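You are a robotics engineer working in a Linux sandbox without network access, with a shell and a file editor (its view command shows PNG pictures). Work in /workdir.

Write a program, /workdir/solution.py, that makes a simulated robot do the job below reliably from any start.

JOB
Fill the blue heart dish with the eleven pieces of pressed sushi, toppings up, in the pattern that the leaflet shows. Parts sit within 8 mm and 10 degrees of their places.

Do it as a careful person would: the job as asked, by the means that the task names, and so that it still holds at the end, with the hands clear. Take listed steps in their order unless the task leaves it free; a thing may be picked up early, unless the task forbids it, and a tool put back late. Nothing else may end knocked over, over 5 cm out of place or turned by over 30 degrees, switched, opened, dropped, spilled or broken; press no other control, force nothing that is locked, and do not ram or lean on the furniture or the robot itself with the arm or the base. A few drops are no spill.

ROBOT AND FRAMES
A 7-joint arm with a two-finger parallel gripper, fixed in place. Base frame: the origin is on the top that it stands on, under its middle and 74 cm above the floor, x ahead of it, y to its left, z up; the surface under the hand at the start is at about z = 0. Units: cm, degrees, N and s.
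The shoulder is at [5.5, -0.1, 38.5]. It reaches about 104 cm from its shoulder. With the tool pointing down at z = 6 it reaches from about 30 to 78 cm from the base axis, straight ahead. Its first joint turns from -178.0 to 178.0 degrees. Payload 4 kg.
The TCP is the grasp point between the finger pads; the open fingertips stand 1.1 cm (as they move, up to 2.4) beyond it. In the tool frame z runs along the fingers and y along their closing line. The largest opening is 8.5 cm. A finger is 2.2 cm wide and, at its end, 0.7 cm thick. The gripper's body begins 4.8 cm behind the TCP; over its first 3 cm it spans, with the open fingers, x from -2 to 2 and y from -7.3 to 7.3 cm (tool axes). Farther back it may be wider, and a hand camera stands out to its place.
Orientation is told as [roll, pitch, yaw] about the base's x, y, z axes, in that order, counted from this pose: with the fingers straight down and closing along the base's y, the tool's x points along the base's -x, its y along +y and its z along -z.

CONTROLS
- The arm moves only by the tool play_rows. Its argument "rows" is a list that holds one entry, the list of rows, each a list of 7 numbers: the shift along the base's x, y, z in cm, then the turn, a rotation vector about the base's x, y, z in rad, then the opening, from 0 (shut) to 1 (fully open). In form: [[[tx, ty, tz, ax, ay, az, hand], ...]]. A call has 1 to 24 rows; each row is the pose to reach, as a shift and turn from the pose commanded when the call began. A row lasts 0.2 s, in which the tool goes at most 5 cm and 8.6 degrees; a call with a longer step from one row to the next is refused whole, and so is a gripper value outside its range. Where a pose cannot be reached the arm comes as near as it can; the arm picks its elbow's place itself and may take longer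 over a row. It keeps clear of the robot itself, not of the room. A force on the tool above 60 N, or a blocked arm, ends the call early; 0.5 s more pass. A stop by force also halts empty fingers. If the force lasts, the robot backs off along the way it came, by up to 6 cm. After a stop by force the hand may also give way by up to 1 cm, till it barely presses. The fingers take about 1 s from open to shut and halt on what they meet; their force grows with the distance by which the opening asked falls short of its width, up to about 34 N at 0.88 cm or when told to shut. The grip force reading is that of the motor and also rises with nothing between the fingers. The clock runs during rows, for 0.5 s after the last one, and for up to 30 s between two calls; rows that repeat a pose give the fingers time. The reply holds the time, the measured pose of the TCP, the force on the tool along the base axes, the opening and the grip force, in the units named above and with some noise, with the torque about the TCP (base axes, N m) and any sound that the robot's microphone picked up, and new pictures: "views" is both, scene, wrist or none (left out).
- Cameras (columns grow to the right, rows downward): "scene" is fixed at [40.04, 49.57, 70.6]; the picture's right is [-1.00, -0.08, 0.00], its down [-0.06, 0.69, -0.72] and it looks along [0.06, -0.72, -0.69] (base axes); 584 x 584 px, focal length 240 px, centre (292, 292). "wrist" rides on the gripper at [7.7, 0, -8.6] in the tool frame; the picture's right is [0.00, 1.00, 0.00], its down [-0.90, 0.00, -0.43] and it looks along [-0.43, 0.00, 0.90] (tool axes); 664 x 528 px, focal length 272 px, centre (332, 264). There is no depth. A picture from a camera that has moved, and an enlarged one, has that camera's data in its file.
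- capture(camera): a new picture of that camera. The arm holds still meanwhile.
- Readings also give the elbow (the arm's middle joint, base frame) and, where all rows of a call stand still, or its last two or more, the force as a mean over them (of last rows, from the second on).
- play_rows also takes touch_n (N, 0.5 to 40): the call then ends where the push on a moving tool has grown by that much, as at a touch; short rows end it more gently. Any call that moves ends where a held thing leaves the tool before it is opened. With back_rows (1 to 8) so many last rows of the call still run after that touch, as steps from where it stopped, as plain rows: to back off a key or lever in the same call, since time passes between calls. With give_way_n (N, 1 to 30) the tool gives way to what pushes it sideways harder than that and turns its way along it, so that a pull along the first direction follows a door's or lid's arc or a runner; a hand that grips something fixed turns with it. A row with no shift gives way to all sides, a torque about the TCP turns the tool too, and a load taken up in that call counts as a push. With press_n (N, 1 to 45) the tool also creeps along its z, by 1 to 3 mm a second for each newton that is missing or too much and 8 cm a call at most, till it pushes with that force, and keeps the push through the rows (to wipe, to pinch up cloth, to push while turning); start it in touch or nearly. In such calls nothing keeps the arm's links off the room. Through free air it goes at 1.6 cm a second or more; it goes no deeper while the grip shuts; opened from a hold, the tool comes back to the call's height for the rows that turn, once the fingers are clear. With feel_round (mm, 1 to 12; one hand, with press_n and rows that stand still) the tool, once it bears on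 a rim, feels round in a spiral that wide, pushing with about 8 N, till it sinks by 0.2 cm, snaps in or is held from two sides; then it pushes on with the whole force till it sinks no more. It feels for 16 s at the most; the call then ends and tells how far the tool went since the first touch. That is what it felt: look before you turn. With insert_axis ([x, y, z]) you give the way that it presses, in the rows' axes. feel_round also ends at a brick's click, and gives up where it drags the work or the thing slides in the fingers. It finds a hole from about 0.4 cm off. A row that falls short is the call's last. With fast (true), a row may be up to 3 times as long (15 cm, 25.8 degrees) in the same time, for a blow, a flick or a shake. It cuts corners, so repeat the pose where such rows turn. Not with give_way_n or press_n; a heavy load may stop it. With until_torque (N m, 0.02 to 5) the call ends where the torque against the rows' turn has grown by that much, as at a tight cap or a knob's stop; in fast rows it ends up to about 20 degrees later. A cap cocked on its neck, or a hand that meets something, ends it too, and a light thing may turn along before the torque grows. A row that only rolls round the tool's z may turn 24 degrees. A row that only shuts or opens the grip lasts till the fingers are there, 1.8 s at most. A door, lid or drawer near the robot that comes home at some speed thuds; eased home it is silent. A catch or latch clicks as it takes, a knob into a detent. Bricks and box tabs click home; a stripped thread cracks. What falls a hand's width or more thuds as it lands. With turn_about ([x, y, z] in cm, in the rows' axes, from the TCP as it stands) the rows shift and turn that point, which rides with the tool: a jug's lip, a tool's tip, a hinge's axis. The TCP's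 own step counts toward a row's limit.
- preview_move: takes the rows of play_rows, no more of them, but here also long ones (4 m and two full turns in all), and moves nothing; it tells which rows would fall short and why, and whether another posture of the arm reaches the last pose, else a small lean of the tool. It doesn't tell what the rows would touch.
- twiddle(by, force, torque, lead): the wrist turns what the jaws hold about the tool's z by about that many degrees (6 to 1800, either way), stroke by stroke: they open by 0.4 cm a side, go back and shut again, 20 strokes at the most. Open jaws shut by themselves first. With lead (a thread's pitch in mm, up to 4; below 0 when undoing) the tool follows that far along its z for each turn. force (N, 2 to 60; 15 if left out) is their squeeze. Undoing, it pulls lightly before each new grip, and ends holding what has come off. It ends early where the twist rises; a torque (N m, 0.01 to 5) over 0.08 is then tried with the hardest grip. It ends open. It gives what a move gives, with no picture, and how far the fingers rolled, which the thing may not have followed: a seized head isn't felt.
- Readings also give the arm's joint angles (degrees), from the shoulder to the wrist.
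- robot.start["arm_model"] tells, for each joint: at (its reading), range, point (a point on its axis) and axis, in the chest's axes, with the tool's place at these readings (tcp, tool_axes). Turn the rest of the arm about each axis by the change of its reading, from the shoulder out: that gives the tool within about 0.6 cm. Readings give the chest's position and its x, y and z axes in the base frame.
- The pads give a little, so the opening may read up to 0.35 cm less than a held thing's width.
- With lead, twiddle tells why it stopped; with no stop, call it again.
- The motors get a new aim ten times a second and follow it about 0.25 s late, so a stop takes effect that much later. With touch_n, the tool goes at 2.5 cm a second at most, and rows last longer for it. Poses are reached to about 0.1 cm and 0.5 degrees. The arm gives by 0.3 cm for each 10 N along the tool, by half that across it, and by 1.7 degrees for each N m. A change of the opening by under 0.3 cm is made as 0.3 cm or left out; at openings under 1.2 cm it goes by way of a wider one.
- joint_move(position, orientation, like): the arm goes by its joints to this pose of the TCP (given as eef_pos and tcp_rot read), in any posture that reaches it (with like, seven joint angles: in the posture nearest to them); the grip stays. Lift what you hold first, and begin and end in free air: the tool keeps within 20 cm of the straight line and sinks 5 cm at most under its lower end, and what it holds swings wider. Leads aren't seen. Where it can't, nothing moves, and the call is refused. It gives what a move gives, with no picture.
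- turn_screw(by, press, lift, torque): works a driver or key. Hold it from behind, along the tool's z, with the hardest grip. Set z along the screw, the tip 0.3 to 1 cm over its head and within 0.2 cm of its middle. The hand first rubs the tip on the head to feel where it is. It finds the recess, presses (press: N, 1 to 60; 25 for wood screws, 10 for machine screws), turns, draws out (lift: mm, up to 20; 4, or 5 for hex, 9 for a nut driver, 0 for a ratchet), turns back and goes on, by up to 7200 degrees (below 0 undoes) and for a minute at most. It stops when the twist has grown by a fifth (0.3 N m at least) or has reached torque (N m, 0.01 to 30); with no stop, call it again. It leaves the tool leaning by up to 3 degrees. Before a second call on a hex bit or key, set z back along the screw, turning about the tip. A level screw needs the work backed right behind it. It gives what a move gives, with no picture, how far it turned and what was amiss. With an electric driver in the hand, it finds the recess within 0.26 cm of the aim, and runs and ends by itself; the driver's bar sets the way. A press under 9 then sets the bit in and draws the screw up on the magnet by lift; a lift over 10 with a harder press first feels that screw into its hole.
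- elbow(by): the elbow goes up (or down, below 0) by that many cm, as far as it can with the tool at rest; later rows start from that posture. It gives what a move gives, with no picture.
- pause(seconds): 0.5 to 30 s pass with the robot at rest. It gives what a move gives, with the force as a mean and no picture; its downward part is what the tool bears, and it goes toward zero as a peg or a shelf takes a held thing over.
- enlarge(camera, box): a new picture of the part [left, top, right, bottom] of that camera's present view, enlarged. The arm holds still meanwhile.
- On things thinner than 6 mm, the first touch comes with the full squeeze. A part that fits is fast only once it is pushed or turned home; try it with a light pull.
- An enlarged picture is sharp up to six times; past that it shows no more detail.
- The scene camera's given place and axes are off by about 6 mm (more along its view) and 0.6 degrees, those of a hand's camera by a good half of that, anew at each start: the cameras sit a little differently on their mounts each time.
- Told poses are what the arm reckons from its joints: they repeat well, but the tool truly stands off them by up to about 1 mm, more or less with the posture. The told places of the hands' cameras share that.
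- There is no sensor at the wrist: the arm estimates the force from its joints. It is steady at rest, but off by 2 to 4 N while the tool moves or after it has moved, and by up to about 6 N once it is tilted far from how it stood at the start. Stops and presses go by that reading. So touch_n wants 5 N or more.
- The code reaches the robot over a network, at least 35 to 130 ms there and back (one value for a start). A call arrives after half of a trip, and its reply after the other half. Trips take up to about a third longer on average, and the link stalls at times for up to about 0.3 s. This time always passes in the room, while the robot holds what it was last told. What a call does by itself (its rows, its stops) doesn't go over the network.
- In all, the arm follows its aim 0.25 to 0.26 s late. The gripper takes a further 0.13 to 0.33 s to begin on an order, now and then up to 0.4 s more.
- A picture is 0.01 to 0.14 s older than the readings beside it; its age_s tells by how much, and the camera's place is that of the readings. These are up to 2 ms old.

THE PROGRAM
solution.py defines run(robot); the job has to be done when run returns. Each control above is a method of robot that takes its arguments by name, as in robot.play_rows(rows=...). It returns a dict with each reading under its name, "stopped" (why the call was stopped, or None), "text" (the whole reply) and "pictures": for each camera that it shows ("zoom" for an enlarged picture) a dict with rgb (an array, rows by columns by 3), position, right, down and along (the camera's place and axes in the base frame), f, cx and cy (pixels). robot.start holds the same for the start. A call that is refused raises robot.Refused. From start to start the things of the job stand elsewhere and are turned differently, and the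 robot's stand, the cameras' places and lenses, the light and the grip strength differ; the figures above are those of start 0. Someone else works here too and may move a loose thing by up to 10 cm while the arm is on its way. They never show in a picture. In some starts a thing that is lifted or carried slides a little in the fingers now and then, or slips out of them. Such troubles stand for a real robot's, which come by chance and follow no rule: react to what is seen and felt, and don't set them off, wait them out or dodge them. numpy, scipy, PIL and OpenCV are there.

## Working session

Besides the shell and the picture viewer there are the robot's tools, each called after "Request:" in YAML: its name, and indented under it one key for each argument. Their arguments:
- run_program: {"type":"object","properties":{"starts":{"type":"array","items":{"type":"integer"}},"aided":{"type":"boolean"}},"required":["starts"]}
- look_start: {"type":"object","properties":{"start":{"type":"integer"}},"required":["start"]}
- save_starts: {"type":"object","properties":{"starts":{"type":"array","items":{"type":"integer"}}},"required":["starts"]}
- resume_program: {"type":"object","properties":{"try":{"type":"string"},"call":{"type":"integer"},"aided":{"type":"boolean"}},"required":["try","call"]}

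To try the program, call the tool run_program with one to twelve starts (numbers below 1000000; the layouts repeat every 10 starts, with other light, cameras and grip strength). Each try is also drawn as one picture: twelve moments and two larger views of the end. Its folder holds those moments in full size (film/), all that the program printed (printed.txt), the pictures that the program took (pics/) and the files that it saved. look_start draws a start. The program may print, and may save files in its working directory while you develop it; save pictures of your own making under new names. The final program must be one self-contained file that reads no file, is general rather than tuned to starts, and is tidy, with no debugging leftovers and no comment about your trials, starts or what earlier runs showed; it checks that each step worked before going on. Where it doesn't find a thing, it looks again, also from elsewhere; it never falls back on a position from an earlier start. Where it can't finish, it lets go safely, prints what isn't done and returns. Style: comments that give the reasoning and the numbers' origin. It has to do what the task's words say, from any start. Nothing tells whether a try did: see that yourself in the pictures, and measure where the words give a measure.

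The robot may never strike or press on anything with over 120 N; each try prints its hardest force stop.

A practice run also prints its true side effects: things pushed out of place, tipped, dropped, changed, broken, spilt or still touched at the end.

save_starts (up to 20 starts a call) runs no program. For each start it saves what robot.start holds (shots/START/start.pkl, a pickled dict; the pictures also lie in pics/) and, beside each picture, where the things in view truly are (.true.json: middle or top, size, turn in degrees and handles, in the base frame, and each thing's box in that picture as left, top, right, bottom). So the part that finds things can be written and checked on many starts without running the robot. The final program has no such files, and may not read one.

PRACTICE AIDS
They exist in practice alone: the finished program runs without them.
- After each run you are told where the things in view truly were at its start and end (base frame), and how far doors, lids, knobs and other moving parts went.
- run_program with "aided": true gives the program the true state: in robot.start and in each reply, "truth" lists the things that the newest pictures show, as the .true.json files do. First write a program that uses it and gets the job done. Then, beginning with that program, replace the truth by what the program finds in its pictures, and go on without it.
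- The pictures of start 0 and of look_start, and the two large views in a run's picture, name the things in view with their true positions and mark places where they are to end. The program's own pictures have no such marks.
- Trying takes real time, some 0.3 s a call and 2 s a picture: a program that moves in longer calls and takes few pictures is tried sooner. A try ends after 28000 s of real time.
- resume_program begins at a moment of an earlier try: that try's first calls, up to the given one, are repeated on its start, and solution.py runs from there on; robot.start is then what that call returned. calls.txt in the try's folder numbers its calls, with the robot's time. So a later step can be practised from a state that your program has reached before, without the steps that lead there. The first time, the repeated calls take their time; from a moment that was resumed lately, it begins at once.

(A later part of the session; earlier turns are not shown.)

```bash
cd /workdir && cat job.py | head -520
```

```text
# ---------------------------------------------------------------- moving

# A tool pose is x, y, z of the TCP; the heading of the camera's side; the pitch about the closing
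# line, which leans the wrist towards that heading; and the roll, which is that line's own slope.
FULL_GAP = 8.5
AXIS = np.array([6.0, 0.0])      # where the first joint's axis meets the table
WRIST_BACK, WRIST_LEAST = 31.0, 24.8     # the wrist lies this far behind the TCP, and folds no nearer to AXIS
HIGH = 32.0                      # a TCP this high clears the leaflet (26.5)
FELT = 0.35                      # a motor force from which on the jaws hold something; empty they read 0.1 N


class GiveUp(Exception):
    """The job cannot go on."""


def azimuth(xy):
    return np.degrees(np.arctan2(xy[1] - AXIS[1], xy[0] - AXIS[0]))


def tool_axes(tool):
    return Rotation.from_euler("ZXY", tool[[3, 5, 4]], degrees=True).as_matrix() * [1, -1, -1]


def wrist_from_axis(tool):
    return tool[:2] - WRIST_BACK * tool_axes(tool)[:2, 2] - AXIS


def shifted(tool, x, y, z):
    return tool + [x, y, z, 0, 0, 0]


def at_height(tool, z):
    return shifted(tool, 0, 0, z - tool[2])


def in_reach(tool):
    """The pose, moved outwards as far as the wrist needs it."""
    wrist = wrist_from_axis(tool)
    return shifted(tool, *(wrist * max(0, WRIST_LEAST / np.linalg.norm(wrist) - 1)), 0)


def drawn_back(tool, rise):
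    """The pose moved back along the fingers until it is that much higher."""
    along = tool_axes(tool)[:, 2]
    return shifted(tool, *(along * rise / along[2]))


def between(start, goal, step, turn_step):
    """Even steps from one pose to another, the last of which is the goal."""
    count = int(max(np.linalg.norm((goal - start)[:3]) / step, np.abs(goal - start)[3:].sum() / turn_step)) + 1
    return np.linspace(start, goal, count + 1)[1:]


class Arm:
    """Keeps track of the commanded pose, since rows count from that and not from the measured one."""

    def __init__(self, robot):
        self.robot, self.reply = robot, robot.start
        self.gap, self.mount = FULL_GAP, np.zeros(6)
        # The last joint tells how the hand is wound up, which the orientation alone does not.
        self.tool = np.array([0, 0, 0, azimuth(robot.start["eef_pos"]) + robot.start["joint angles"][6], 0, 0])
        self.take_measured_pose()

    def take_measured_pose(self):
        axes = Rotation.from_euler("xyz", self.reply["tcp_rot"], degrees=True).as_matrix() * [-1, -1, 1]
        heading, roll, pitch = Rotation.from_matrix(axes).as_euler("ZXY", degrees=True)
        self.tool = np.array([*self.reply["eef_pos"], self.tool[3] + wrap(heading - self.tool[3]), pitch, roll])

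    def path(self, goals, step, turn_step):
        """One call's poses on the way through the goals, each with the number of goals passed by then."""
        path, last = [], self.tool
        for number, goal in enumerate(goals):
            for via in [*map(in_reach, between(last, goal, step, turn_step)[:-1]), goal]:
                path += [(tool, number) for tool in between(last, via, step + 0.4, turn_step)]
                last = via
            path[-1] = goal, number + 1
        return path[:24]

    def rows(self, path, gap):
        rows, before = [], np.zeros(3)
        for tool, _ in path:
            spin = Rotation.from_matrix(tool_axes(tool) @ tool_axes(self.tool).T).as_rotvec()
            if np.linalg.norm(spin - before) > np.pi:    # past half a turn the vector would flip
                spin *= 1 - 2 * np.pi / np.linalg.norm(spin)
            rows.append([*(tool[:3] - self.tool[:3]), *spin, gap / FULL_GAP])
            before = spin
        return [rows]

    def reaches(self, goals, gap):
        """Whether the arm can go through these poses without meeting its limits or its own stand."""
        try:
            return "would fall short" not in self.robot.preview_move(rows=self.rows(self.path(goals, 20, 60), gap))
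        except self.robot.Refused:
            return False

    def go(self, *goals, gap=None, step=4.0, **options):
        """Moves through the goals, step cm a row. False if it does not get there."""
        self.gap = self.gap if gap is None else gap
        goals, stops = list(goals), 0
        while goals and stops < 6:
            path = self.path(goals, step, 8.4)
            self.reply = self.robot.play_rows(rows=self.rows(path, self.gap), **options)
            stopped = self.reply["stopped"]
            if not stopped and np.linalg.norm(self.reply["eef_pos"] - path[-1][0][:3]) < 0.5:
                self.tool, goals = path[-1][0], goals[path[-1][1]:]
                continue
            self.take_measured_pose()
            # With so light a grip a reported loss may be none; the next picture decides.
            if stopped and "left the tool" not in str(stopped):
                return False
            reached = min(path, key=lambda p: np.linalg.norm(p[0] - self.tool))[1]
            goals, stops = goals[min(reached, len(goals) - 1):], stops + 1
            if not stopped and self.tool[2] > 6:         # fell short at the robot's own stand: go round it
                goals.insert(0, shifted(self.tool, *(1.5 * unit(azimuth(self.tool))), 0))
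        return not goals

    def travel(self, goal, z, **options):
        """Goes to the goal, or as near as the arm reaches, no lower than z: up, across, then down."""
        z = max(z, min(self.tool[2], goal[2]))
        ways = [at_height(self.tool, z)] * int(self.tool[2] < z) + [at_height(goal, z)] * int(goal[2] < z)
        for _ in range(2):
            if self.go(*ways, goal, **options) or not self.reply["stopped"]:
                return
            ways = [at_height(self.tool, z + 3), at_height(goal, z + 3)]
        raise GiveUp(f"the arm is stopped on its way ({self.reply['stopped']})")

    def feels(self):
        """Whether the jaws press on something, by a mean of the motor's force, which is noisy."""
        return np.mean([self.reply["grasp_force"]] + [self.robot.pause(seconds=0.5)["grasp_force"] for _ in range(2)]) > FELT

    def look(self, point=None, half=0.0):
        """The wrist picture: all of it, or enlarged to half cm around a point."""
        if point is None:
            return View(self.robot.capture(camera="wrist")["pictures"]["wrist"], self.mount, self.gap)
        lens = self.robot.start["pictures"]["wrist"]
        size = np.array(lens["rgb"].shape[1::-1])
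        q = CAMERA_AXES @ ((point - self.tool[:3]) @ tool_axes(self.tool) - CAMERA_AT)
        radius = np.minimum(lens["f"] * half / max(q[2], 1) * size / size[1], size / 2)
        middle = np.clip([lens["cx"], lens["cy"]] + lens["f"] * q[:2] / max(q[2], 1), radius, size - radius)
        box = [int(v) for v in (*(middle - radius), *(middle + radius))]
        return View(self.robot.enlarge(camera="wrist", box=box)["pictures"]["zoom"], self.mount, self.gap)

    def hand(self):
        """1 if the camera is swung to the left of the arm, else -1."""
        return 1 if self.tool[3] > azimuth(self.tool) else -1

    def over(self, xy, z, swing=None):
        """A pose from which the camera looks down on xy. It sees 19 degrees ahead of straight down and
        35 back to the fingers, so it stands 8 ahead. swing is its heading from the radial one."""
        if swing is None:
            swing = np.clip(self.tool[3] - azimuth(self.tool), -100, 100)
        heading = azimuth(xy) + swing
        back = CAMERA_AT[0] - (z - CAMERA_AT[2] - RIM_Z) * np.tan(np.radians(8))
        return in_reach(np.array([*(xy - back * unit(heading)), z, heading, 0, 0]))


# ---------------------------------------------------------------- planning

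# The leaflet's pattern in the dish's frame, in its order: four fans, two bars, five squares.
Slot = namedtuple("Slot", "kind xy yaw")
FAN = LOBE / 2 - 0.025           # a fan's middle from the lobe's: half its box and a 0.1 joint
SLOTS = [Slot("salmon", (LOBE + FAN, -FAN), -90), Slot("salmon", (-FAN, LOBE + FAN), 90),
         Slot("tuna", (LOBE + FAN, FAN), 0), Slot("tuna", (FAN, LOBE + FAN), 0),
         Slot("cucumber", (CELL / 2, -CELL), 0), Slot("cucumber", (-CELL, CELL / 2), 90),
         Slot("radish", (-CELL, -CELL), 0), Slot("nori", (0, 0), 0),
         Slot("egg", (CELL, 0), 0), Slot("egg", (0, CELL), 0), Slot("radish", (CELL, CELL), 0)]
TOP_Z = FLOOR_Z + HEIGHT
WALL = LOBE + 0.29               # the rim's inner edge from a lobe's middle

# Where a shape is gripped, its width there, and the headings that close on it so. A fan is taken
# from its apex to the middle of its arc, for its weight lies on that line.
Hold = namedtuple("Hold", "at width sides")
HOLD = dict(fan=Hold((-0.61, -0.61), 4.5, (135, -45)), bar=Hold((0, 0), 3.1, (0, 180)),
            square=Hold((0, 0), 3.1, (0, 90, 180, 270)))
# All lines along which a fallen piece can be gripped: a point, the direction, the width, a cost.
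LINES = dict(fan=[((-0.61, -0.61), (1, 1, 0), 4.5, 0), ((0, -1.3), (1, 0, 0), 4.7, 15),
                  ((-1.3, 0), (0, 1, 0), 4.7, 15), ((-0.3, -0.3), (0, 0, 1), HEIGHT, 15)],
             bar=[((0, 0), (0, 1, 0), 3.1, 0), ((0, 0), (1, 0, 0), 6.4, 5), ((0, 0), (0, 0, 1), HEIGHT, 15)],
             square=[((0, 0), (0, 1, 0), 3.1, 0), ((0, 0), (1, 0, 0), 3.1, 0), ((0, 0), (0, 0, 1), HEIGHT, 15)])
# Closed further than 1 mm under a thing's width the jaws may press with 20 N, and rice dents from
# 7 N on. 1 mm gives about 1 N, under which a heavy piece creeps down a little while it is carried.
SQUEEZE = 0.1
PLAY = 1.0                       # the jaws open this much wider than the piece
CARRY_TIPS = TOP_Z + HEIGHT + 0.3        # even a piece hanging from the very tips clears the others
# Corners of the gripper's body and of the camera, in the tool frame.
BODY = np.array([(x, y, -4.8) for x in (-2, 2) for y in (-7.3, 0, 7.3)] + [(10, -1.5, -7.5), (10, 1.5, -7.5)])

Grasp = namedtuple("Grasp", "cost side pitch depth spin")
TOO_HARD = 40                    # a grasp's cost from which on it is not tried


def in_dish(dish, local):
    """A pose in the dish's frame, in the base frame."""
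    return flat(dish[:2] + turn(local[:2], dish[3]), local[2], dish[3] + local[3])


def wall_room(xy):
    """How far points of the dish's frame lie inside its wall."""
    x, y = xy[..., 0], xy[..., 1]
    return np.maximum(*(np.minimum(a + WALL, WALL - np.hypot(np.maximum(a - LOBE, 0), b)) for a, b in ((x, y), (y, x))))


def best_place(number, filled):
    """The pose in the dish that shares a slot's spare room evenly between the wall, the pieces that
    are there and those still to come."""
    slot = SLOTS[number]
    points = turn(OUTLINE[SHAPE[slot.kind]].points[:, :2], slot.yaw)
    others = [(SHAPE[s.kind], filled.get(k, flat(s.xy, TOP_Z, s.yaw))) for k, s in enumerate(SLOTS) if k != number]

    def crowding(xy):
        gaps = [wall_room(xy + points).min()] + [-depth_in(shape, pose, xy + points).max() for shape, pose in others]
        return np.exp(-np.array(gaps) / 0.1).sum()

    options = dict(initial_simplex=slot.xy + 0.1 * CORNERS[:3], xatol=0.005, fatol=1e-3)
    return flat(minimize(crowding, slot.xy, method="Nelder-Mead", options=options).x, TOP_Z, slot.yaw)


def tool_for(shape, pose, side, pitch, depth):
    """The tool pose that holds a level piece with the fingertips depth under its top."""
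    middle = pose[:2] + turn(HOLD[shape].at, pose[3])
    heading = azimuth(middle) + wrap(pose[3] + side - azimuth(middle))
    tips = np.array([*(middle - depth / 2 * np.tan(np.radians(pitch)) * unit(heading)), pose[2] - depth, heading, pitch, 0])
    return shifted(tips, *(-tool_axes(tips)[:, 2] * fingertip(HOLD[shape].width)))


def dip(pitch):
    """How far a pitched fingertip's corner reaches under its middle."""
    return PAD_HALF * abs(np.sin(np.radians(pitch)))


def hand_points(width):
    """Points of the hand, with those that the fingers sweep as they close to that width. A finger
    is 0.7 thick at its tip and thickens from there."""
    return np.vstack([BODY, [(x, y * (width / 2 + k * (PLAY / 2 + 0.8 + 0.6 * back)), fingertip(width) - back)
                             for x, y, k, back in product(np.linspace(-PAD_HALF, PAD_HALF, 4), (-1, 1),
                                                          (0, 0.33, 0.67, 1), (0, 0.6, 1.3, 2.5))]])


# ---------------------------------------------------------------- the job

# Places to look round from (distance from AXIS, azimuth). The first five overlap so that all
# within easy reach is seen twice; the others serve when something is still missing.
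FAR = 50                         # further out the hand would come near the walls
STATIONS = [AXIS + r * unit(a) for r, angles in ((33, (-75, -50, -25, 0, 25)), (FAR, (35, 15, -5, -25, -50, -75)),
                                                 (33, (-100, -62, -37, -12, 12, 50, 75))) for a in angles]
# Places round a fallen piece that show it from above and some 25 degrees aslant from four sides:
# outwards, to the left, and the camera's swing.
RING = [(0, 20, 90), (18, 0, 90), (0, 0, 0), (-14, 0, -90), (0, -20, -90)]
SURE = 0.7                       # the support of a true outline; chance edges give less


class Job:
    def __init__(self, robot):
        self.arm = Arm(robot)
        self.dish = self.leaflet = None
        self.filled = {}                 # slot number: pose in the dish's frame
        self.loose = {kind: [] for kind in SHAPE}        # poses of the pieces still to be fetched
        self.trail = {kind: [] for kind in SHAPE}        # where the last piece of a kind was handled
        self.colours = {name: [rgb * RANDOM.lognormal(0, 0.06, (20, 3))] for name, rgb in PLAIN_RGB.items()}
        self.tray_places = []            # where the pieces stood at first
        self.home = None                 # the tool pose at which to set down the piece in the hand
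        self.failures = 0                # attempts in a row that filled no slot
        self.hunts = {kind: 0 for kind in SHAPE}         # how often a kind was found again and left lying

    # -- what stands where

    def placed(self):
        return [(SLOTS[k].kind, in_dish(self.dish, local)) for k, local in self.filled.items()]

    def blockers(self):
        return [(SHAPE[kind], pose) for kind, pose in self.placed()]

    def known(self):
        return self.placed() + [(kind, pose) for kind, poses in self.loose.items() for pose in poses]

    def is_taken(self, xy, margin, kinds=tuple(SHAPE)):
        """Whether a place lies within margin of a known piece of these kinds."""
        return any(kind in kinds and depth_in(SHAPE[kind], pose, xy) > -margin for kind, pose in self.known())

    def dish_room(self, xy):
        return wall_room(turn(xy - self.dish[:2], -self.dish[3]))

    def dish_middle(self):
        return place(np.array([[1.5, 1.5, 0]]), self.dish)[0]

    def slot_pose(self, number):
        return in_dish(self.dish, flat(SLOTS[number].xy, TOP_Z, SLOTS[number].yaw))

    def wanted(self, kind):
        """The free slots for a kind of piece."""
        return [k for k, slot in enumerate(SLOTS) if slot.kind == kind and k not in self.filled]

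    def missing(self):
        """The kinds that have more free slots than known loose pieces."""
        return [kind for kind in SHAPE if len(self.loose[kind]) < len(self.wanted(kind))]

    def ground(self, xy, but=None):
        """The height of the highest thing known to lie under each point, but for the piece at that pose."""
        room = self.dish_room(xy)
        height = np.select([room > 0.25, room > -0.6], [FLOOR_Z, RIM_Z], TRAY_Z)
        for kind, pose in self.known():
            if pose is not but and np.linalg.norm(xy - pose[:2], axis=1).min() < 4:
                height = np.maximum(height, pose[2] * (depth_in(SHAPE[kind], pose, xy) > -0.2))
        return height

    # -- looking round

    def stations(self, near=None):
        """Pictures from high up, one after another: the five main ones first, or those nearest a place."""
        arm, spots = self.arm, list(STATIONS)
        if near is not None:
            spots.sort(key=lambda xy: np.linalg.norm(xy - near))
        elif azimuth(arm.tool) > azimuth(spots[2]):
            spots[:5] = spots[4::-1]
        swing = 90 * arm.hand()          # the picture's long side lies radially
        for xy in spots:
            arm.travel(arm.over(xy, HIGH, swing), HIGH, gap=FULL_GAP, step=4.5)
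            yield arm.look()

    def find_dish(self, near=None):
        """Looks round until two views agree on the dish, as they do not on its picture in the leaflet."""
        views, sightings = [], []
        for view in self.stations(near):
            views.append(view)
            for _, start in view.search("dish", view.eye[:2], 22, RIM_Z)[:1]:
                if snap([view], OUTLINE["dish"], start, [0.25, 0.25, 0.5, 1.5, 0, 0])[1] > 0.55:
                    sightings.append(start)
            for a, b in combinations(sightings[::-1], 2):
                if np.linalg.norm(a[:2] - b[:2]) < 2 and abs(wrap(a[3] - b[3])) < 10:
                    self.dish = a
                    return views
        raise GiveUp("the dish is not to be found")

    def calibrate(self):
        """Finds the camera's true mount from the dish, seen from two sides, two heights and aside."""
        arm = self.arm
        for _ in range(3):
            middle, hand, views = self.dish_middle(), arm.hand(), []
            for aside, z, swing in ((9, 28, 90), (-9, 28, 90), (0, 15, 90), (0, 17, 0), (0, 15, -90)):
                arm.travel(arm.over(middle[:2] + hand * aside * unit(azimuth(middle) + 90), z, hand * swing), z)
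                views.append(arm.look(middle, 12))
            mount, dish, misfit = fit_mount(views, self.dish)
            if misfit < 0.05:            # more means that the dish was moved meanwhile
                arm.mount[:], self.dish = mount, dish
                return
            self.find_dish(middle[:2])
        raise GiveUp("the views of the dish do not agree")

    def survey(self, views):
        """Looks round until each free slot has a piece. A piece counts once two views agree on it
        at a piece's height, which those printed on the upright leaflet never do."""
        sightings, seen = [], []
        for view in chain(views, self.stations()):
            seen.append(view)
            found = [(score, shape, pose) for shape in SKIN
                     for score, pose in view.search(shape, view.eye[:2], 33, TRAY_Z + HEIGHT, least=0.62)]
            found.sort(key=lambda f: -f[0])
            for rank, (_, shape, pose) in enumerate(found):
                if self.is_taken(pose[:2], 1) or self.dish_room(pose[:2]) > -1 \
                        or any(depth_in(s, p, pose[:2]) > -1 for _, s, p in found[:rank]):
                    continue
                for kind in [k for k in self.missing() if SHAPE[k] == shape and view.coloured_like(k, pose)]:
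                    if any(k == kind and np.linalg.norm(eye - view.eye) > 6 and np.linalg.norm((p - pose)[:2]) < 0.7
                           and abs(wrap(p[3] - pose[3], PERIOD[shape])) < 13 for k, p, eye in sightings):
                        self.loose[kind].append(pose)
                        self.tray_places.append(pose[:2])
                        break
                    sightings.append((kind, pose, view.eye))
            if not self.missing():
                break
        self.leaflet = find_leaflet(seen[:8])

    def look_at_dish(self, swing=None):
        """Measures the dish anew from above, and returns that view."""
        arm = self.arm
        for attempt in range(4):
            arm.travel(arm.over(self.dish_middle()[:2], 16, swing), 12)
            view = arm.look(self.dish_middle(), 11.5)
            dish, support = snap([view], OUTLINE["dish"], self.dish, [0.25, 0.25, 0, 1.5, 0, 0], self.blockers())
            if support > SURE - 0.05 * attempt:          # a fallen piece may hide some of the rim
                self.dish = dish
                return view
            self.find_dish(self.dish[:2])
        raise GiveUp("the dish does not show clearly")

    def in_slot(self, number, pose):
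        """A piece's pose in the dish's frame if it sits in that slot, with a margin on 8 mm and 10 degrees."""
        kind, xy, yaw = SLOTS[number]
        local, off = turn(pose[:2] - self.dish[:2], -self.dish[3]), wrap(pose[3] - self.dish[3] - yaw, PERIOD[SHAPE[kind]])
        sits = np.linalg.norm(local - xy) < 0.65 and abs(off) < 8 and abs(pose[2] - TOP_Z) < 0.3 and tilt(pose) < 6
        return flat(local, TOP_Z, yaw + off) if sits else None

    def inspect(self, numbers):
        """Checks the pieces in these slots. Glare may hide one, so a doubt gets a look from the other side."""
        found = {}
        for swing in (None, -70 * self.arm.hand()):
            view = self.look_at_dish(swing)
            for number in set(numbers) - set(found):
                kind = SLOTS[number].kind
                pose, support = snap([view], sunk(SHAPE[kind]), self.slot_pose(number), [0.3, 0.3, 0, 4, 0, 0])
                local = self.in_slot(number, pose)
                if local is not None and support > SURE and view.coloured_like(kind, pose, burnt=True):
                    found[number] = local
            if len(found) == len(numbers):
                break
        self.filled = found

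    # -- fetching a piece

    def strain(self, tool):
        """The cost of a pose: a wrist too near the base, a wound-up hand, the camera towards the
        robot, or the hand within 2 cm of the leaflet (the wrist, which is thicker, within 7)."""
        swing, reach, axes = abs(tool[3] - azimuth(tool)), np.linalg.norm(tool[:2] - AXIS), tool_axes(tool)
        cost = (100 * max(0, WRIST_LEAST - np.linalg.norm(wrist_from_axis(tool))) + (swing / 90) ** 4
                + 100 * (swing > 168) + 0.1 * max(0, swing - 50) * max(0, 24 - reach))
        if self.leaflet is not None:
            normal, offset = self.leaflet
            room = min(((tool[:3] + BODY @ axes.T) @ normal).min() - 2, (tool[:3] - WRIST_BACK * axes[:, 2]) @ normal - 7)
            cost += np.clip(8 * (offset - room), 0, 30)  # no veto, since the plane is wider than the leaflet
        return cost

    def lowest_tips(self, shape, pose, side):
        """How far down the open fingers can go beside a piece: to just over what lies under them."""
        inner = HOLD[shape].width / 2
        feet = np.array([[x, s * y] for x in np.linspace(-PAD_HALF, PAD_HALF, 5) for s in (-1, 1)
                         for y in np.linspace(inner, inner + PLAY / 2 + 0.9, 4)])
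        return max(self.ground(pose[:2] + turn(HOLD[shape].at + turn(feet, side), pose[3]), pose).max(), FLOOR_Z) + 0.13

    def plan(self, pose, number):
        """The grasps that take a piece to a slot, the easiest first. The pitch stays, so the piece stays level."""
        shape, grasps = SHAPE[SLOTS[number].kind], []
        for side, spin in product(HOLD[shape].sides, range(0, 360, PERIOD[shape])):
            end = self.slot_pose(number) + [0, 0, 0, spin, 0, 0]
            # A deep grip is the safer, but where the tips must stay over the neighbours the piece
            # has that much further to drop. Squares are light and hold at less.
            deepest = 1.6 if self.lowest_tips(shape, end, side) < TOP_Z else 1.15 if shape == "square" else 1.35
            room = pose[2] - self.lowest_tips(shape, pose, side)
            for pitch in range(-32, 33, 2):
                depth = min(deepest, room - dip(pitch))
                cost = sum(self.strain(tool_for(shape, p, side, pitch, depth)) for p in (pose, end))
                cost += abs(pitch) / 2 + 10 * (deepest - depth) + 100 * (depth < 0.7)
                grasps.append(Grasp(cost, side, pitch, depth, spin))
        return sorted(grasps)

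    def try_out(self, pose, number):
        """The easiest grasp for which the arm reaches both ends, or None."""
        shape = SHAPE[SLOTS[number].kind]
        for grasp in self.plan(pose, number)[:40]:
            ends = [tool_for(shape, p, *grasp[1:4]) for p in (pose, self.slot_pose(number) + [0, 0, 0, grasp.spin, 0, 0])]
            ways = [drawn_back(end, rise) for end in ends for rise in (9, 0, 9)]
            if grasp.cost < TOO_HARD and self.arm.reaches(ways, HOLD[shape].width + PLAY):
                return grasp
        return None

    def choose(self):
        """The next slot, and the piece for it that also leaves the other slot of its kind a good one.
        Among pieces of one shape the leaflet leaves the order free, so an awkward one can wait."""
        free = [k for k in range(len(SLOTS)) if k not in self.filled]
        for number in [k for k in free if SHAPE[SLOTS[k].kind] == SHAPE[SLOTS[free[0]].kind]]:
            kind = SLOTS[number].kind
            poses, later = self.loose[kind], [k for k in self.wanted(kind) if k != number]
            costs = [self.plan(pose, number)[0].cost for pose in poses]
            rest = [min((self.plan(p, k)[0].cost for k in later for p in poses if p is not pose), default=0) for pose in poses]
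            if min(costs) < TOO_HARD:
                return number, poses.pop(np.argmin(np.where(np.less(costs, TOO_HARD), np.add(costs, rest), np.inf)))
        return free[0], self.loose[SLOTS[free[0]].kind].pop(0)

    def spot(self, view, kind, near, half):
        """The loose piece of that kind that shows nearest to a pose, or None."""
        shape = SHAPE[kind]
        starts = [pose for _, pose in view.search(shape, near[:2], half, near[2], least=0.56)]
        for start in sorted(starts, key=lambda p: np.linalg.norm(p[:2] - near[:2])):
            if view.coloured_like(kind, start, burnt=half < 3) and not self.is_taken(start[:2], 1):
                pose, support = snap([view], OUTLINE[shape], start, [0.15, 0.15, 0.25, 3, 0, 0], self.blockers())
                if support > 0.6:
                    pose[3] = near[3] + wrap(pose[3] - near[3], PERIOD[shape])
                    return pose
        return None

    def close_in(self, number, pose):
        """Comes to rest just over a piece. Someone may be moving it, so it has to show at the same
        place from further up and from there. Returns its pose and the grasp, or None."""
        arm, kind = self.arm, SLOTS[number].kind
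        shape = SHAPE[kind]
        for _ in range(6):
            self.trail[kind] = [pose[:2]]
            grasp = self.try_out(pose, number)
            if grasp is None:
                return None
            arm.travel(drawn_back(tool_for(shape, pose, *grasp[1:4]), 11), 12, gap=HOLD[shape].width + PLAY)
            before, pose = pose, self.spot(arm.look(), kind, pose, 10.5)
            if pose is None:
                return None
            if np.linalg.norm(pose[:2] - before[:2]) > 0.7 or abs(pose[3] - before[3]) > 12:
                continue
            arm.go(drawn_back(tool_for(shape, pose, *grasp[1:4]), 4))
            view = arm.look(pose[:3], 5)
            closer = self.spot(view, kind, pose, 2)
            if closer is not None and np.linalg.norm(closer[:2] - pose[:2]) < 0.4:
                for name, samples in zip((kind, "rice"), view.samples(shape, closer)):
                    self.colours[name].append(samples)
                return closer, grasp
        return None

    def pick(self, tool, width, rise, spare):
        """Goes down from rise over a pose, or to within spare of it, and closes until the motor feels the piece."""
        arm = self.arm
        if not arm.go(drawn_back(tool, rise), step=2):
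            return False
        if not arm.go(tool, step=1, touch_n=8):          # a tray's rim, say
            arm.go(drawn_back(arm.tool, 0.4), step=1)
        if np.linalg.norm(arm.tool[:3] - tool[:3]) < spare:
            for squeeze in SQUEEZE + 0.05 * np.arange(7):        # a piece may be dented, and so narrower
                arm.go(arm.tool, gap=width - squeeze)
                if arm.feels():
                    self.home = arm.tool
                    return True
                arm.go(arm.tool, gap=width + PLAY)       # the jaws make no steps under 0.3
```

```bash
cd /workdir && sed -n 520,770p job.py; cat debug.py slips.py
```

```text
                arm.go(arm.tool, gap=width + PLAY)       # the jaws make no steps under 0.3
        arm.go(drawn_back(arm.tool, rise), step=2)
        return False

    # -- setting it in

    def in_hand(self, view, kind, expected, side):
        """The held piece's pose, or None. The pads keep it centred and narrow it by up to 0.3; it
        mainly slides down, and may turn."""
        shape, ahead, across = SHAPE[kind], unit(self.arm.tool[3]), unit(self.arm.tool[3] + 90)
        points, normals, sort = OUTLINE[shape]
        line = np.r_[unit(side + 90), 0]
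        inwards = np.outer((points - [*HOLD[shape].at, 0]) @ line, line) / HOLD[shape].width
        spread = [[*(0.12 * ahead), 0, 0, 0, 0], [*(0.1 * across), 0, 0, 0, 0], [0, 0, 0.45, 0, 0, 0],
                  [0, 0, 0, 3, 0, 0], [0, 0, 0, 0, *(2 * across)]]
        pose, support = max((snap([view], Outline(points - by * inwards, normals, sort), expected, spread)
                             for by in (0.05, 0.17, 0.3)), key=lambda fit: fit[1])
        if support > 0.6 and view.coloured_like(kind, pose, burnt=True):
            return pose
        if not self.arm.feels():
            self.home = None
        # If the light hides the piece time after time, it is set in by feel; the check after that remains.
        return expected if self.home is not None and self.failures > 1 else None

    def dish_under_hand(self, view, held):
        """The dish's pose from what shows of its rim and its pieces, or None if it has been moved."""
        parts = [OUTLINE["dish"]]
        for number, local in self.filled.items():
            points, normals, sort = OUTLINE[SHAPE[SLOTS[number].kind]]
            parts.append((place(points, local - [0, 0, RIM_Z, 0, 0, 0]), place(normals, local * [0, 0, 0, 1, 0, 0]), sort))
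        whole = Outline(*map(np.concatenate, zip(*parts)))
        dish, support = snap([view], whole, self.dish, [0.08, 0.08, 0, 0.3, 0, 0], self.blockers() + [held])
        return dish if support > 0.48 else self.dish if self.failures > 1 else None

    def set_in(self, number, grasp, depth):
        """Carries the held piece to its slot and lets go. False if it is still held, or was lost."""
        arm, kind = self.arm, SLOTS[number].kind
        shape = SHAPE[kind]
        local = best_place(number, self.filled) + [0, 0, 0, grasp.spin, 0, 0]
        expected = at_height(in_dish(self.dish, local), CARRY_TIPS + dip(grasp.pitch) + depth)
        hover = tool_for(shape, expected, grasp.side, grasp.pitch, depth)
        self.trail[kind] = list(np.linspace(hover[:2], arm.tool[:2], 3))
        arm.go(shifted(arm.tool, 0, 0, 1), step=1)
        if not arm.go(drawn_back(arm.tool, max(0, hover[2] - arm.tool[2])), hover, step=3):
            return False
        view = arm.look(expected[:3] + [*(1.5 * unit(hover[3])), 0], 8)
        held = self.in_hand(view, kind, shifted(expected, 0, 0, -0.25), grasp.side)
        dish = None if held is None else self.dish_under_hand(view, (shape, held))
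        if dish is None:
            return False
        target = in_dish(dish, local)
        twist = target[3] - held[3]
        tips = self.lowest_tips(shape, target, grasp.side)
        down = min(CARRY_TIPS - max(tips, RIM_Z + 0.13), held[2] - TOP_Z - 0.1)
        above = np.array([*(target[:2] + turn(hover[:2] - held[:2], twist)), hover[2] - 0.1, hover[3] + twist, *hover[4:]])
        arm.go(above, step=1)
        arm.go(at_height(above, hover[2] - down), step=0.6)
        # A piece that has caught on something is pushed up or tilted in the fingers.
        expected = flat(target[:2], held[2] - down, target[3])
        lowered = self.in_hand(arm.look(expected[:3], 5), kind, expected, grasp.side)
        fits = lowered is not None and lowered[2] < expected[2] + 0.35 and np.linalg.norm(lowered[:2] - expected[:2]) < 0.35
        if fits:
            arm.go(arm.tool, arm.tool, gap=HOLD[shape].width + 0.7)
            self.home = None
        arm.go(above, step=1.5)
        return fits

    def set_down(self):
        """Sets down whatever is in the hand at its home, slowly and by touch, and clears it."""
        if self.home is not None:
            arm, home, self.home = self.arm, self.home, None
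            z = max(arm.tool[2], home[2] + 4.5)
            arm.go(at_height(arm.tool, z), drawn_back(home, z - home[2]), drawn_back(home, 2), step=3)
            arm.go(shifted(home, 0, 0, 0.1), step=0.6, touch_n=8)
            arm.go(arm.tool, arm.tool, gap=min(arm.gap + PLAY, FULL_GAP))
            arm.go(drawn_back(arm.tool, 5), step=2)

    def fill(self):
        """One attempt at the next slot."""
        number, pose = self.choose()
        shape, found = SHAPE[SLOTS[number].kind], self.close_in(number, pose)
        if found is None:
            return
        pose, grasp = found
        tool = tool_for(shape, pose, *grasp[1:4])
        if self.pick(tool, HOLD[shape].width, grasp.depth + 0.5, grasp.depth - 0.6) \
                and self.set_in(number, grasp, grasp.depth - (self.arm.tool[2] - tool[2])):
            aslant = self.arm.look(self.slot_pose(number)[:3], 5)
            self.inspect([*self.filled, number])
            # From above, a piece that rests on an edge looks much like one that is down.
            if number in self.filled and snap([aslant], sunk(shape), in_dish(self.dish, self.filled[number]),
                                              [0.06, 0.06, 0, 0.5, 0, 0])[1] < 0.6:
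                del self.filled[number]
        else:
            self.set_down()
            self.look_at_dish()
        self.failures = 0 if number in self.filled else self.failures + 1

    # -- getting a piece back

    def ring(self, centre):
        """Enlarged views of a place from all round."""
        arm, views = self.arm, []
        for out, left, swing in RING[::arm.hand()]:
            xy = centre[:2] + turn([out, left], azimuth(centre)) - AXIS
            arm.travel(arm.over(AXIS + xy * min(1, FAR / np.linalg.norm(xy)), HIGH, swing), HIGH, step=4.5)
            views.append(arm.look(centre, 8))
        return views

    def hunt(self, kind):
        """The pose of a piece that is not where it should be: sought where it was last handled, in
        the dish, and then all over the table. A likely blob from above gets a closer look."""
        arm, shape, tried = self.arm, SHAPE[kind], []
        palettes = {name: palette(samples) for name, samples in self.colours.items()}
        places = self.trail[kind] + [self.dish_middle()[:2]]
        for xy in places + sorted(STATIONS[:12], key=lambda xy: np.linalg.norm(xy - places[0])):
            arm.travel(arm.over(xy, HIGH), HIGH, gap=FULL_GAP, step=4.5)
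            centre = np.r_[xy, TRAY_Z + HEIGHT]
            view = arm.look(centre, 13)
            blobs = cv2.GaussianBlur(evidence(view, palettes, kind, self.known(), centre, 0).max(2), (0, 0),
                                     0.7 * view.scale(centre), borderType=cv2.BORDER_CONSTANT)
            peaks = np.argwhere((blobs == maximum_filter(blobs, int(3 * view.scale(centre)))) & (blobs > 0.15))
            for ray in view.rays(peaks[np.argsort(-blobs[tuple(peaks.T)])][:2, ::-1]):
                centre = view.eye + ray * (centre[2] - view.eye[2]) / ray[2]
                if any(np.linalg.norm(centre - other) < 1.5 for other in tried):
                    continue
                tried.append(centre)
                views = self.ring(centre)
                maps = [evidence(v, palettes, kind, self.known(), centre, 4.5) for v in views]
                pose, merit = locate(views, maps, shape, centre)
                if merit > 0.25 and tilt(pose) < 12:     # the top's edges tell it more finely
                    return snap(views, sunk(shape), pose, [0.15, 0.15, 0.15, 3, 3, 3])[0]
                if merit > 0.25:
                    return pose
        raise GiveUp(f"a {kind} piece is not to be found")

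    def clearance(self, tool, width):
        points = tool[:3] + hand_points(width) @ tool_axes(tool).T
        return (points[:, 2] - self.ground(points[:, :2])).min()

    def grips(self, shape, pose):
        """Ways to grip a piece however it lies: cost, tool pose and width. The nearer to its middle the
        pads lie, the less it swings between them, so the tips go as far past that as there is room."""
        for at, line, width, cost in LINES[shape]:
            middle, end = place(np.array([[*at, -HEIGHT / 2]]) + [[0, 0, 0], line], pose)
            for y, pitch in product(np.outer([1, -1], end - middle) / np.linalg.norm(line), range(-45, 31, 5)):
                heading = azimuth(middle) + wrap(np.degrees(np.arctan2(-y[0], y[1])) - azimuth(middle))
                tips = np.array([*middle, heading, pitch, np.degrees(np.arcsin(y[2].clip(-1, 1)))])
                for past in (0.8, 0.55, 0.3, 0.05, -0.2, -0.45) if abs(tips[5]) < 40 else ():
                    tool = shifted(tips, *(tool_axes(tips)[:, 2] * (past - fingertip(width))))
                    if self.clearance(tool, width) > 0.15:
                        yield cost + self.strain(tool) + (pitch / 12) ** 2 + (tips[5] / 10) ** 2 + 15 * (0.8 - past), tool, width
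                        break

    def relay(self, kind, pose):
        """Takes a piece to a free place on a tray and pitches it towards upright on the way.

        A piece tilted by under 53 degrees falls upright by itself, so 40 may be left. One that lies
        on its topping can only be brought onto its side in one go, and needs a second."""
        arm, shape = self.arm, SHAPE[kind]
        body = place(SKIN[shape].points, pose)
        frame = place(np.eye(3), pose) - pose[:3]        # the piece's own axes, as rows

        def carried(grip, xy, swing, pitch):
            """The tool pose that holds the piece 0.4 over a tray at xy, and the piece's axes there."""
            tool = np.array([0, 0, 0, azimuth(xy) + swing, pitch, 0])
            rotation = tool_axes(grip) @ tool_axes(tool).T
            points = (body - grip[:3]) @ rotation
            return shifted(tool, *(xy - points.mean(0)[:2]), TRAY_Z + 0.4 - points[:, 2].min()), frame @ rotation

        turns = []
        for (cost, grip, width), pitch in product(list(self.grips(shape, pose)), range(-55, 26, 5)):
            left = np.degrees(np.arccos(carried(grip, pose[:2], 0, pitch)[1][2, 2].clip(-1, 1)))
            outcome = 0.02 * left ** 2 if left < 40 else 60 + 0.02 * (left - 90) ** 2
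            turns.append((cost + outcome + (pitch / 12) ** 2, grip, width, pitch))
        places = [xy for xy in self.tray_places + [pose[:2]] if not self.is_taken(xy, 3.5) and self.dish_room(xy) < -4]
        options = []
        for (cost, grip, width, pitch), xy, swing in product(sorted(turns, key=lambda t: t[0])[:40], places, range(-150, 151, 30)):
            (end, axes), way = carried(grip, xy, swing, pitch), np.linalg.norm(xy - pose[:2])
            # Left on its side, it is easiest to stand up with the topping away from the robot.
            cost -= 15 * (axes[2, 2] < 0.7) * (axes[2, :2] @ unit(azimuth(xy)) - 1)
            options.append((cost + self.strain(end) + 0.1 * way + 20 * (way < 2), grip, width, xy, swing, pitch))
        for _, grip, width, xy, swing, pitch in sorted(options, key=lambda o: o[0])[:150]:
            end, axes = carried(grip, xy, swing, pitch)
            lands = flat(xy, TRAY_Z + HEIGHT, np.degrees(np.arctan2(axes[0, 1], axes[0, 0])))
            # The hand turns about the vertical while it is upright, for then it sweeps least.
            ways = [drawn_back(grip, 9), grip, shifted(grip, 0, 0, 6), in_reach(at_height(grip * [1, 1, 1, 1, 0, 0], 11)),
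                    in_reach(at_height(end * [1, 1, 1, 1, 0, 0], 11)), drawn_back(end, 4.5), end]
            if self.clearance(end, width) > 0 and all(self.plan(lands, k)[0].cost < TOO_HARD for k in self.wanted(kind)) \
                    and arm.reaches(ways, width + PLAY):
                break
        else:
            raise GiveUp(f"the fingers cannot get at a {kind} piece")
        self.trail[kind] = [pose[:2]]
        arm.travel(ways[0], 14, gap=width + PLAY)
        if self.pick(grip, width, 3, 1.2):
            self.trail[kind] = list(np.linspace(xy, pose[:2], 3))
            self.home = carried(arm.tool, xy, swing, pitch)[0]
            arm.go(shifted(arm.tool, 0, 0, 1.5), step=0.8)
            arm.go(*ways[2:-1], step=3)
            self.set_down()

    def recover(self):
        """Accounts for the missing pieces. One that cannot be fetched as it lies goes back to a tray,
        the topmost first; so nothing is ever set in on top of a stray."""
        strays = []
        for kind in self.missing():
            pose = self.hunt(kind)
            slots = [k for k in self.wanted(kind) if self.in_slot(k, pose) is not None]
            level = flat(pose[:2], pose[2], pose[3])
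            if slots:
                self.filled[slots[0]] = self.in_slot(slots[0], pose)
            elif tilt(pose) < 6 and self.dish_room(pose[:2]) < -2 and self.hunts[kind] < 3 \
                    and all(self.try_out(level, k) is not None for k in self.wanted(kind)):
                self.loose[kind].append(level)
                self.hunts[kind] += 1
            else:
                strays.append((kind, pose))
        if strays:
            kind, pose = max(strays, key=lambda stray: stray[1][2])
            self.hunts[kind] = 0
            self.relay(kind, pose)

    def work(self):
        views = self.find_dish()
        self.calibrate()
        self.survey(views)
        for _ in range(5 * len(SLOTS)):
            if len(self.filled) == len(SLOTS):
                return
            if self.missing():
                self.recover()
            else:
                self.fill()


def run(robot):
    job = Job(robot)
    try:
        job.work()
    except (GiveUp, robot.Refused) as reason:
        print("Stopped:", reason)
    finally:
        job.set_down()
        job.arm.go(at_height(job.arm.tool, max(job.arm.tool[2], 16)))
    missing = [slot.kind for number, slot in enumerate(SLOTS) if number not in job.filled]
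    print("Not in place: " + ", ".join(missing) if missing else "All eleven pieces are in place.")


# ---- dev logging
import sys,time,traceback,json
TJ=open('truth.jsonl','w')
np.set_printoptions(precision=2,suppress=True,linewidth=220)
LOG=open('log.txt','w'); CTX={'n':0,'truth':None,'t':0,'job':None}
def log(*a): print('%5.1f #%d'%(CTX['t'],CTX['n']),*a,file=LOG,flush=True)
class Spy:
    def __init__(s,r): s.r=r; s.start=r.start; s.Refused=r.Refused
    def __getattr__(s,n):
        def f(**k):
            if n=='play_rows' and CTX.get('hook'): CTX['hook'](k)
            r=getattr(s.r,n)(**k); CTX['n']+=1; CTX['t']=r.get('t',CTX['t'])
            if r.get('truth'): CTX['truth']=r['truth']
            if r.get('pictures'):
                c=list(r['pictures'].values())[0]
                print(json.dumps(dict(n=CTX['n'],tag=sys._getframe(2).f_code.co_name,pos=list(map(float,c['position'])),eef=list(map(float,r.get('eef_pos',[]))),gap=float(CTX['job'].arm.gap),truth=r.get('truth')),default=lambda o:np.asarray(o).tolist()),file=TJ,flush=True)
            if r.get('stopped'): log('  STOP',str(r['stopped'])[:70],r.get('eef_pos'),r.get('finger_gap'),r.get('grasp_force'))
            return r
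        return f
def tru(p):
    T=[t for t in CTX['truth'] or [] if 'sushi' in t['name'] and t['name'].split()[0] in SHAPE]
    if not T or p is None: return ''
    t=min(T,key=lambda t:np.linalg.norm(np.array([*t['centre'][:2],t['foot_top_z'][1]])-p[:3]))
    return 'err %s tilt %d'%(np.array([*(p[:2]-t['centre'][:2]),p[2]-t['foot_top_z'][1],wrap(p[3]-t['yaw'],90)]),t['tilt'])
_snap=snap; SN=[]
def snap(*a,**k):
    r=_snap(*a,**k); SN.append((a[2],*r)); return r
_fm=fit_mount
def fit_mount(*a):
    r=_fm(*a); log('mount',r[0],r[1],'%.3f'%r[2],np.array([s[2] for s in SN[-5:]])); return r
def spy(cls,name,show):
    f=getattr(cls,name)
    def g(self,*a,**k):
        n=len(SN); t=time.time(); r=f(self,*a,**k); m=show(self,a,r,SN[n:])
        if m: log(name,*m)
        return r
    setattr(cls,name,g)
spy(Job,'find_dish',lambda s,a,r,sn:(s.dish[:4],len(r),np.array([x[2] for x in sn])))
spy(Job,'survey',lambda s,a,r,sn:({k:[p[:3].round(1).tolist() for p in v] for k,v in s.loose.items()},s.leaflet))
def insp(s,a,r,sn):
    new=[k for k in s.filled if k not in CTX.get('old',{})]; old=CTX.get('old',{}); CTX['old']=dict(s.filled)
    out=['q',' '.join('%d'%(100*x[2]) for x in sn)]
    for k in new:
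        aim=CTX.get('aim',(None,None)); d=s.filled[k]-(aim[1] if aim[0]==k else flat(SLOTS[k].xy,TOP_Z,SLOTS[k].yaw))
        out+=['NEW',k,np.array([*d[:2],wrap(d[3],90)]),tru(in_dish(s.dish,s.filled[k]))]
    for k in a[0]:
        if k not in s.filled: out+=['GONE',k]
        elif k in old and np.linalg.norm((old[k]-s.filled[k])[:2])>.15: out+=['shift',k,(s.filled[k]-old[k])[:2]]
    return out
spy(Job,'inspect',insp)
spy(Job,'fill',lambda s,a,r,sn:('NOTE failure %d'%s.failures if s.failures else '','last q%.2f'%sn[-1][2] if sn else ''))
spy(Job,'hunt',lambda s,a,r,sn:('NOTE',a[0],r,'tilt %d'%tilt(r),['%.2f'%x[2] for x in sn]))
spy(Job,'relay',lambda s,a,r,sn:('NOTE done',))
_lc=locate
def locate(v,m,shape,c):
    r=_lc(v,m,shape,c); mid=place(np.array([[0,0,-1.15]]),r[0])[0]
    T=[t for t in CTX['truth'] or [] if t['name'].split()[0] in SHAPE]
    t=min(T,key=lambda t:np.linalg.norm(t['centre']-mid)) if T else None
    log('NOTE locate',c,'merit %.2f tilt %d'%(r[1],tilt(r[0])),*((t['name'][:6],t['centre'],'err',mid-t['centre'],'tilt',t['tilt']) if t else ())); return r
_pk=Job.pick
def pk(s,tool,w,*a):
    r=_pk(s,tool,w,*a); log('pick' if sys._getframe(1).f_code.co_name=='fill' else 'NOTE relay pick',r if r else 'None',tool,'gap %.2f -> %.2f %.1f N'%(s.arm.gap,s.arm.reply['finger_gap'],s.arm.reply['grasp_force'])); return r
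Job.pick=pk
_sd=Job.set_down
def sd(s):
    if s.home is not None: log('NOTE set_down',s.home)
    _sd(s)
Job.set_down=sd
spy(Job,'spot',lambda s,a,r,sn:(a[1],a[3],'NONE',np.array([x[2] for x in sn])) if r is None else None if a[3]>3 and np.linalg.norm((r-a[2])[:2])<.3 and sn[-1][2]>.8 else (a[1],'d',(r-a[2])[:3],'q%.2f'%sn[-1][2],tru(r)))
spy(Job,'close_in',lambda s,a,r,sn:(a[0],None) if r is None else (a[0],r[0][:4],np.array(r[1])))
def ih(s,a,r,sn):
    d=max(sn,key=lambda x:x[2])[1]-a[2]; h=s.arm.tool[3]
    return ('LOST' if r is None else '',np.array([*turn(d[:2],-h),d[2],d[3],turn(d[4:],-h)[1]]),'q',np.array([x[2] for x in sn]),tru(r))
spy(Job,'in_hand',ih)
spy(Job,'dish_under_hand',lambda s,a,r,sn:('MOVED' if r is None else '',(sn[-1][1]-sn[-1][0])[[0,1,3]],'q%.2f'%sn[-1][2]))
_bp=best_place
def best_place(n,f):
    r=_bp(n,f); CTX['aim']=(n,r.copy()); return r
_init=Job.__init__
def init(s,r): CTX['job']=s; _init(s,r)
Job.__init__=init
def verdict():
    T=CTX['truth']
    D=[t for t in T or [] if t['name']=='heart dish']
    if not D: return
    d=D[0]; o=np.array(d['centre'][:2])-(7.68-4.95*2**.5)*unit(d['yaw']+90); dish=flat(o,2.1,d['yaw']+45); out=[]; bad=0
    for k,sl in enumerate(SLOTS):
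        p=in_dish(dish,flat(sl.xy,TOP_Z,sl.yaw)); C=[t for t in T if t['name'].startswith(sl.kind)]
        if not C: out.append('%d:none'%k); bad+=1; continue
        t=min(C,key=lambda t:np.linalg.norm(t['centre'][:2]-p[:2])); e=np.linalg.norm(t['centre'][:2]-p[:2]); a=wrap(t['yaw']-p[3],PERIOD[SHAPE[sl.kind]])
        b=e>.7 or abs(a)>8 or t['tilt']>5 or abs(t['foot_top_z'][1]-3.1)>.25; bad+=b
        out.append('%s%.1f/%d'%('BAD%d(tilt%d z%.1f) '%(k,t['tilt'],t['foot_top_z'][1]) if b else '',10*e,a))
    log('VERDICT','FAIL' if bad else 'ok',' '.join(out))
_run=run
def run(robot):
    t=time.time()
    try: _run(Spy(robot))
    except Exception: log(traceback.format_exc()); raise
    verdict(); log('real %.0f s'%(time.time()-t))

# ---- dev: emulate slips by opening the jaws a little during a carry
RNG=np.random.default_rng(); LEFT=[int(SLIPS)]
def hook(k):
    f=sys._getframe(3); job=CTX['job']; rows=k['rows'][0]
    if f.f_code.co_name!='set_in' or len(rows)<6 or np.linalg.norm(rows[-1][:2])<6 or LEFT[0]<=0 or RNG.random()>PROB: return
    LEFT[0]-=1
    d=np.array([abs(job.dish_room(job.arm.tool[:2]+r[:2])+1) for r in rows]); w=np.where(d<3,5.,1.); i=RNG.choice(len(rows),p=w/w.sum())
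    for r in rows[max(0,i-3):]: r[6]+=.047
    log('NOTE EMULATED SLIP',i,len(rows))
CTX['hook']=hook
```

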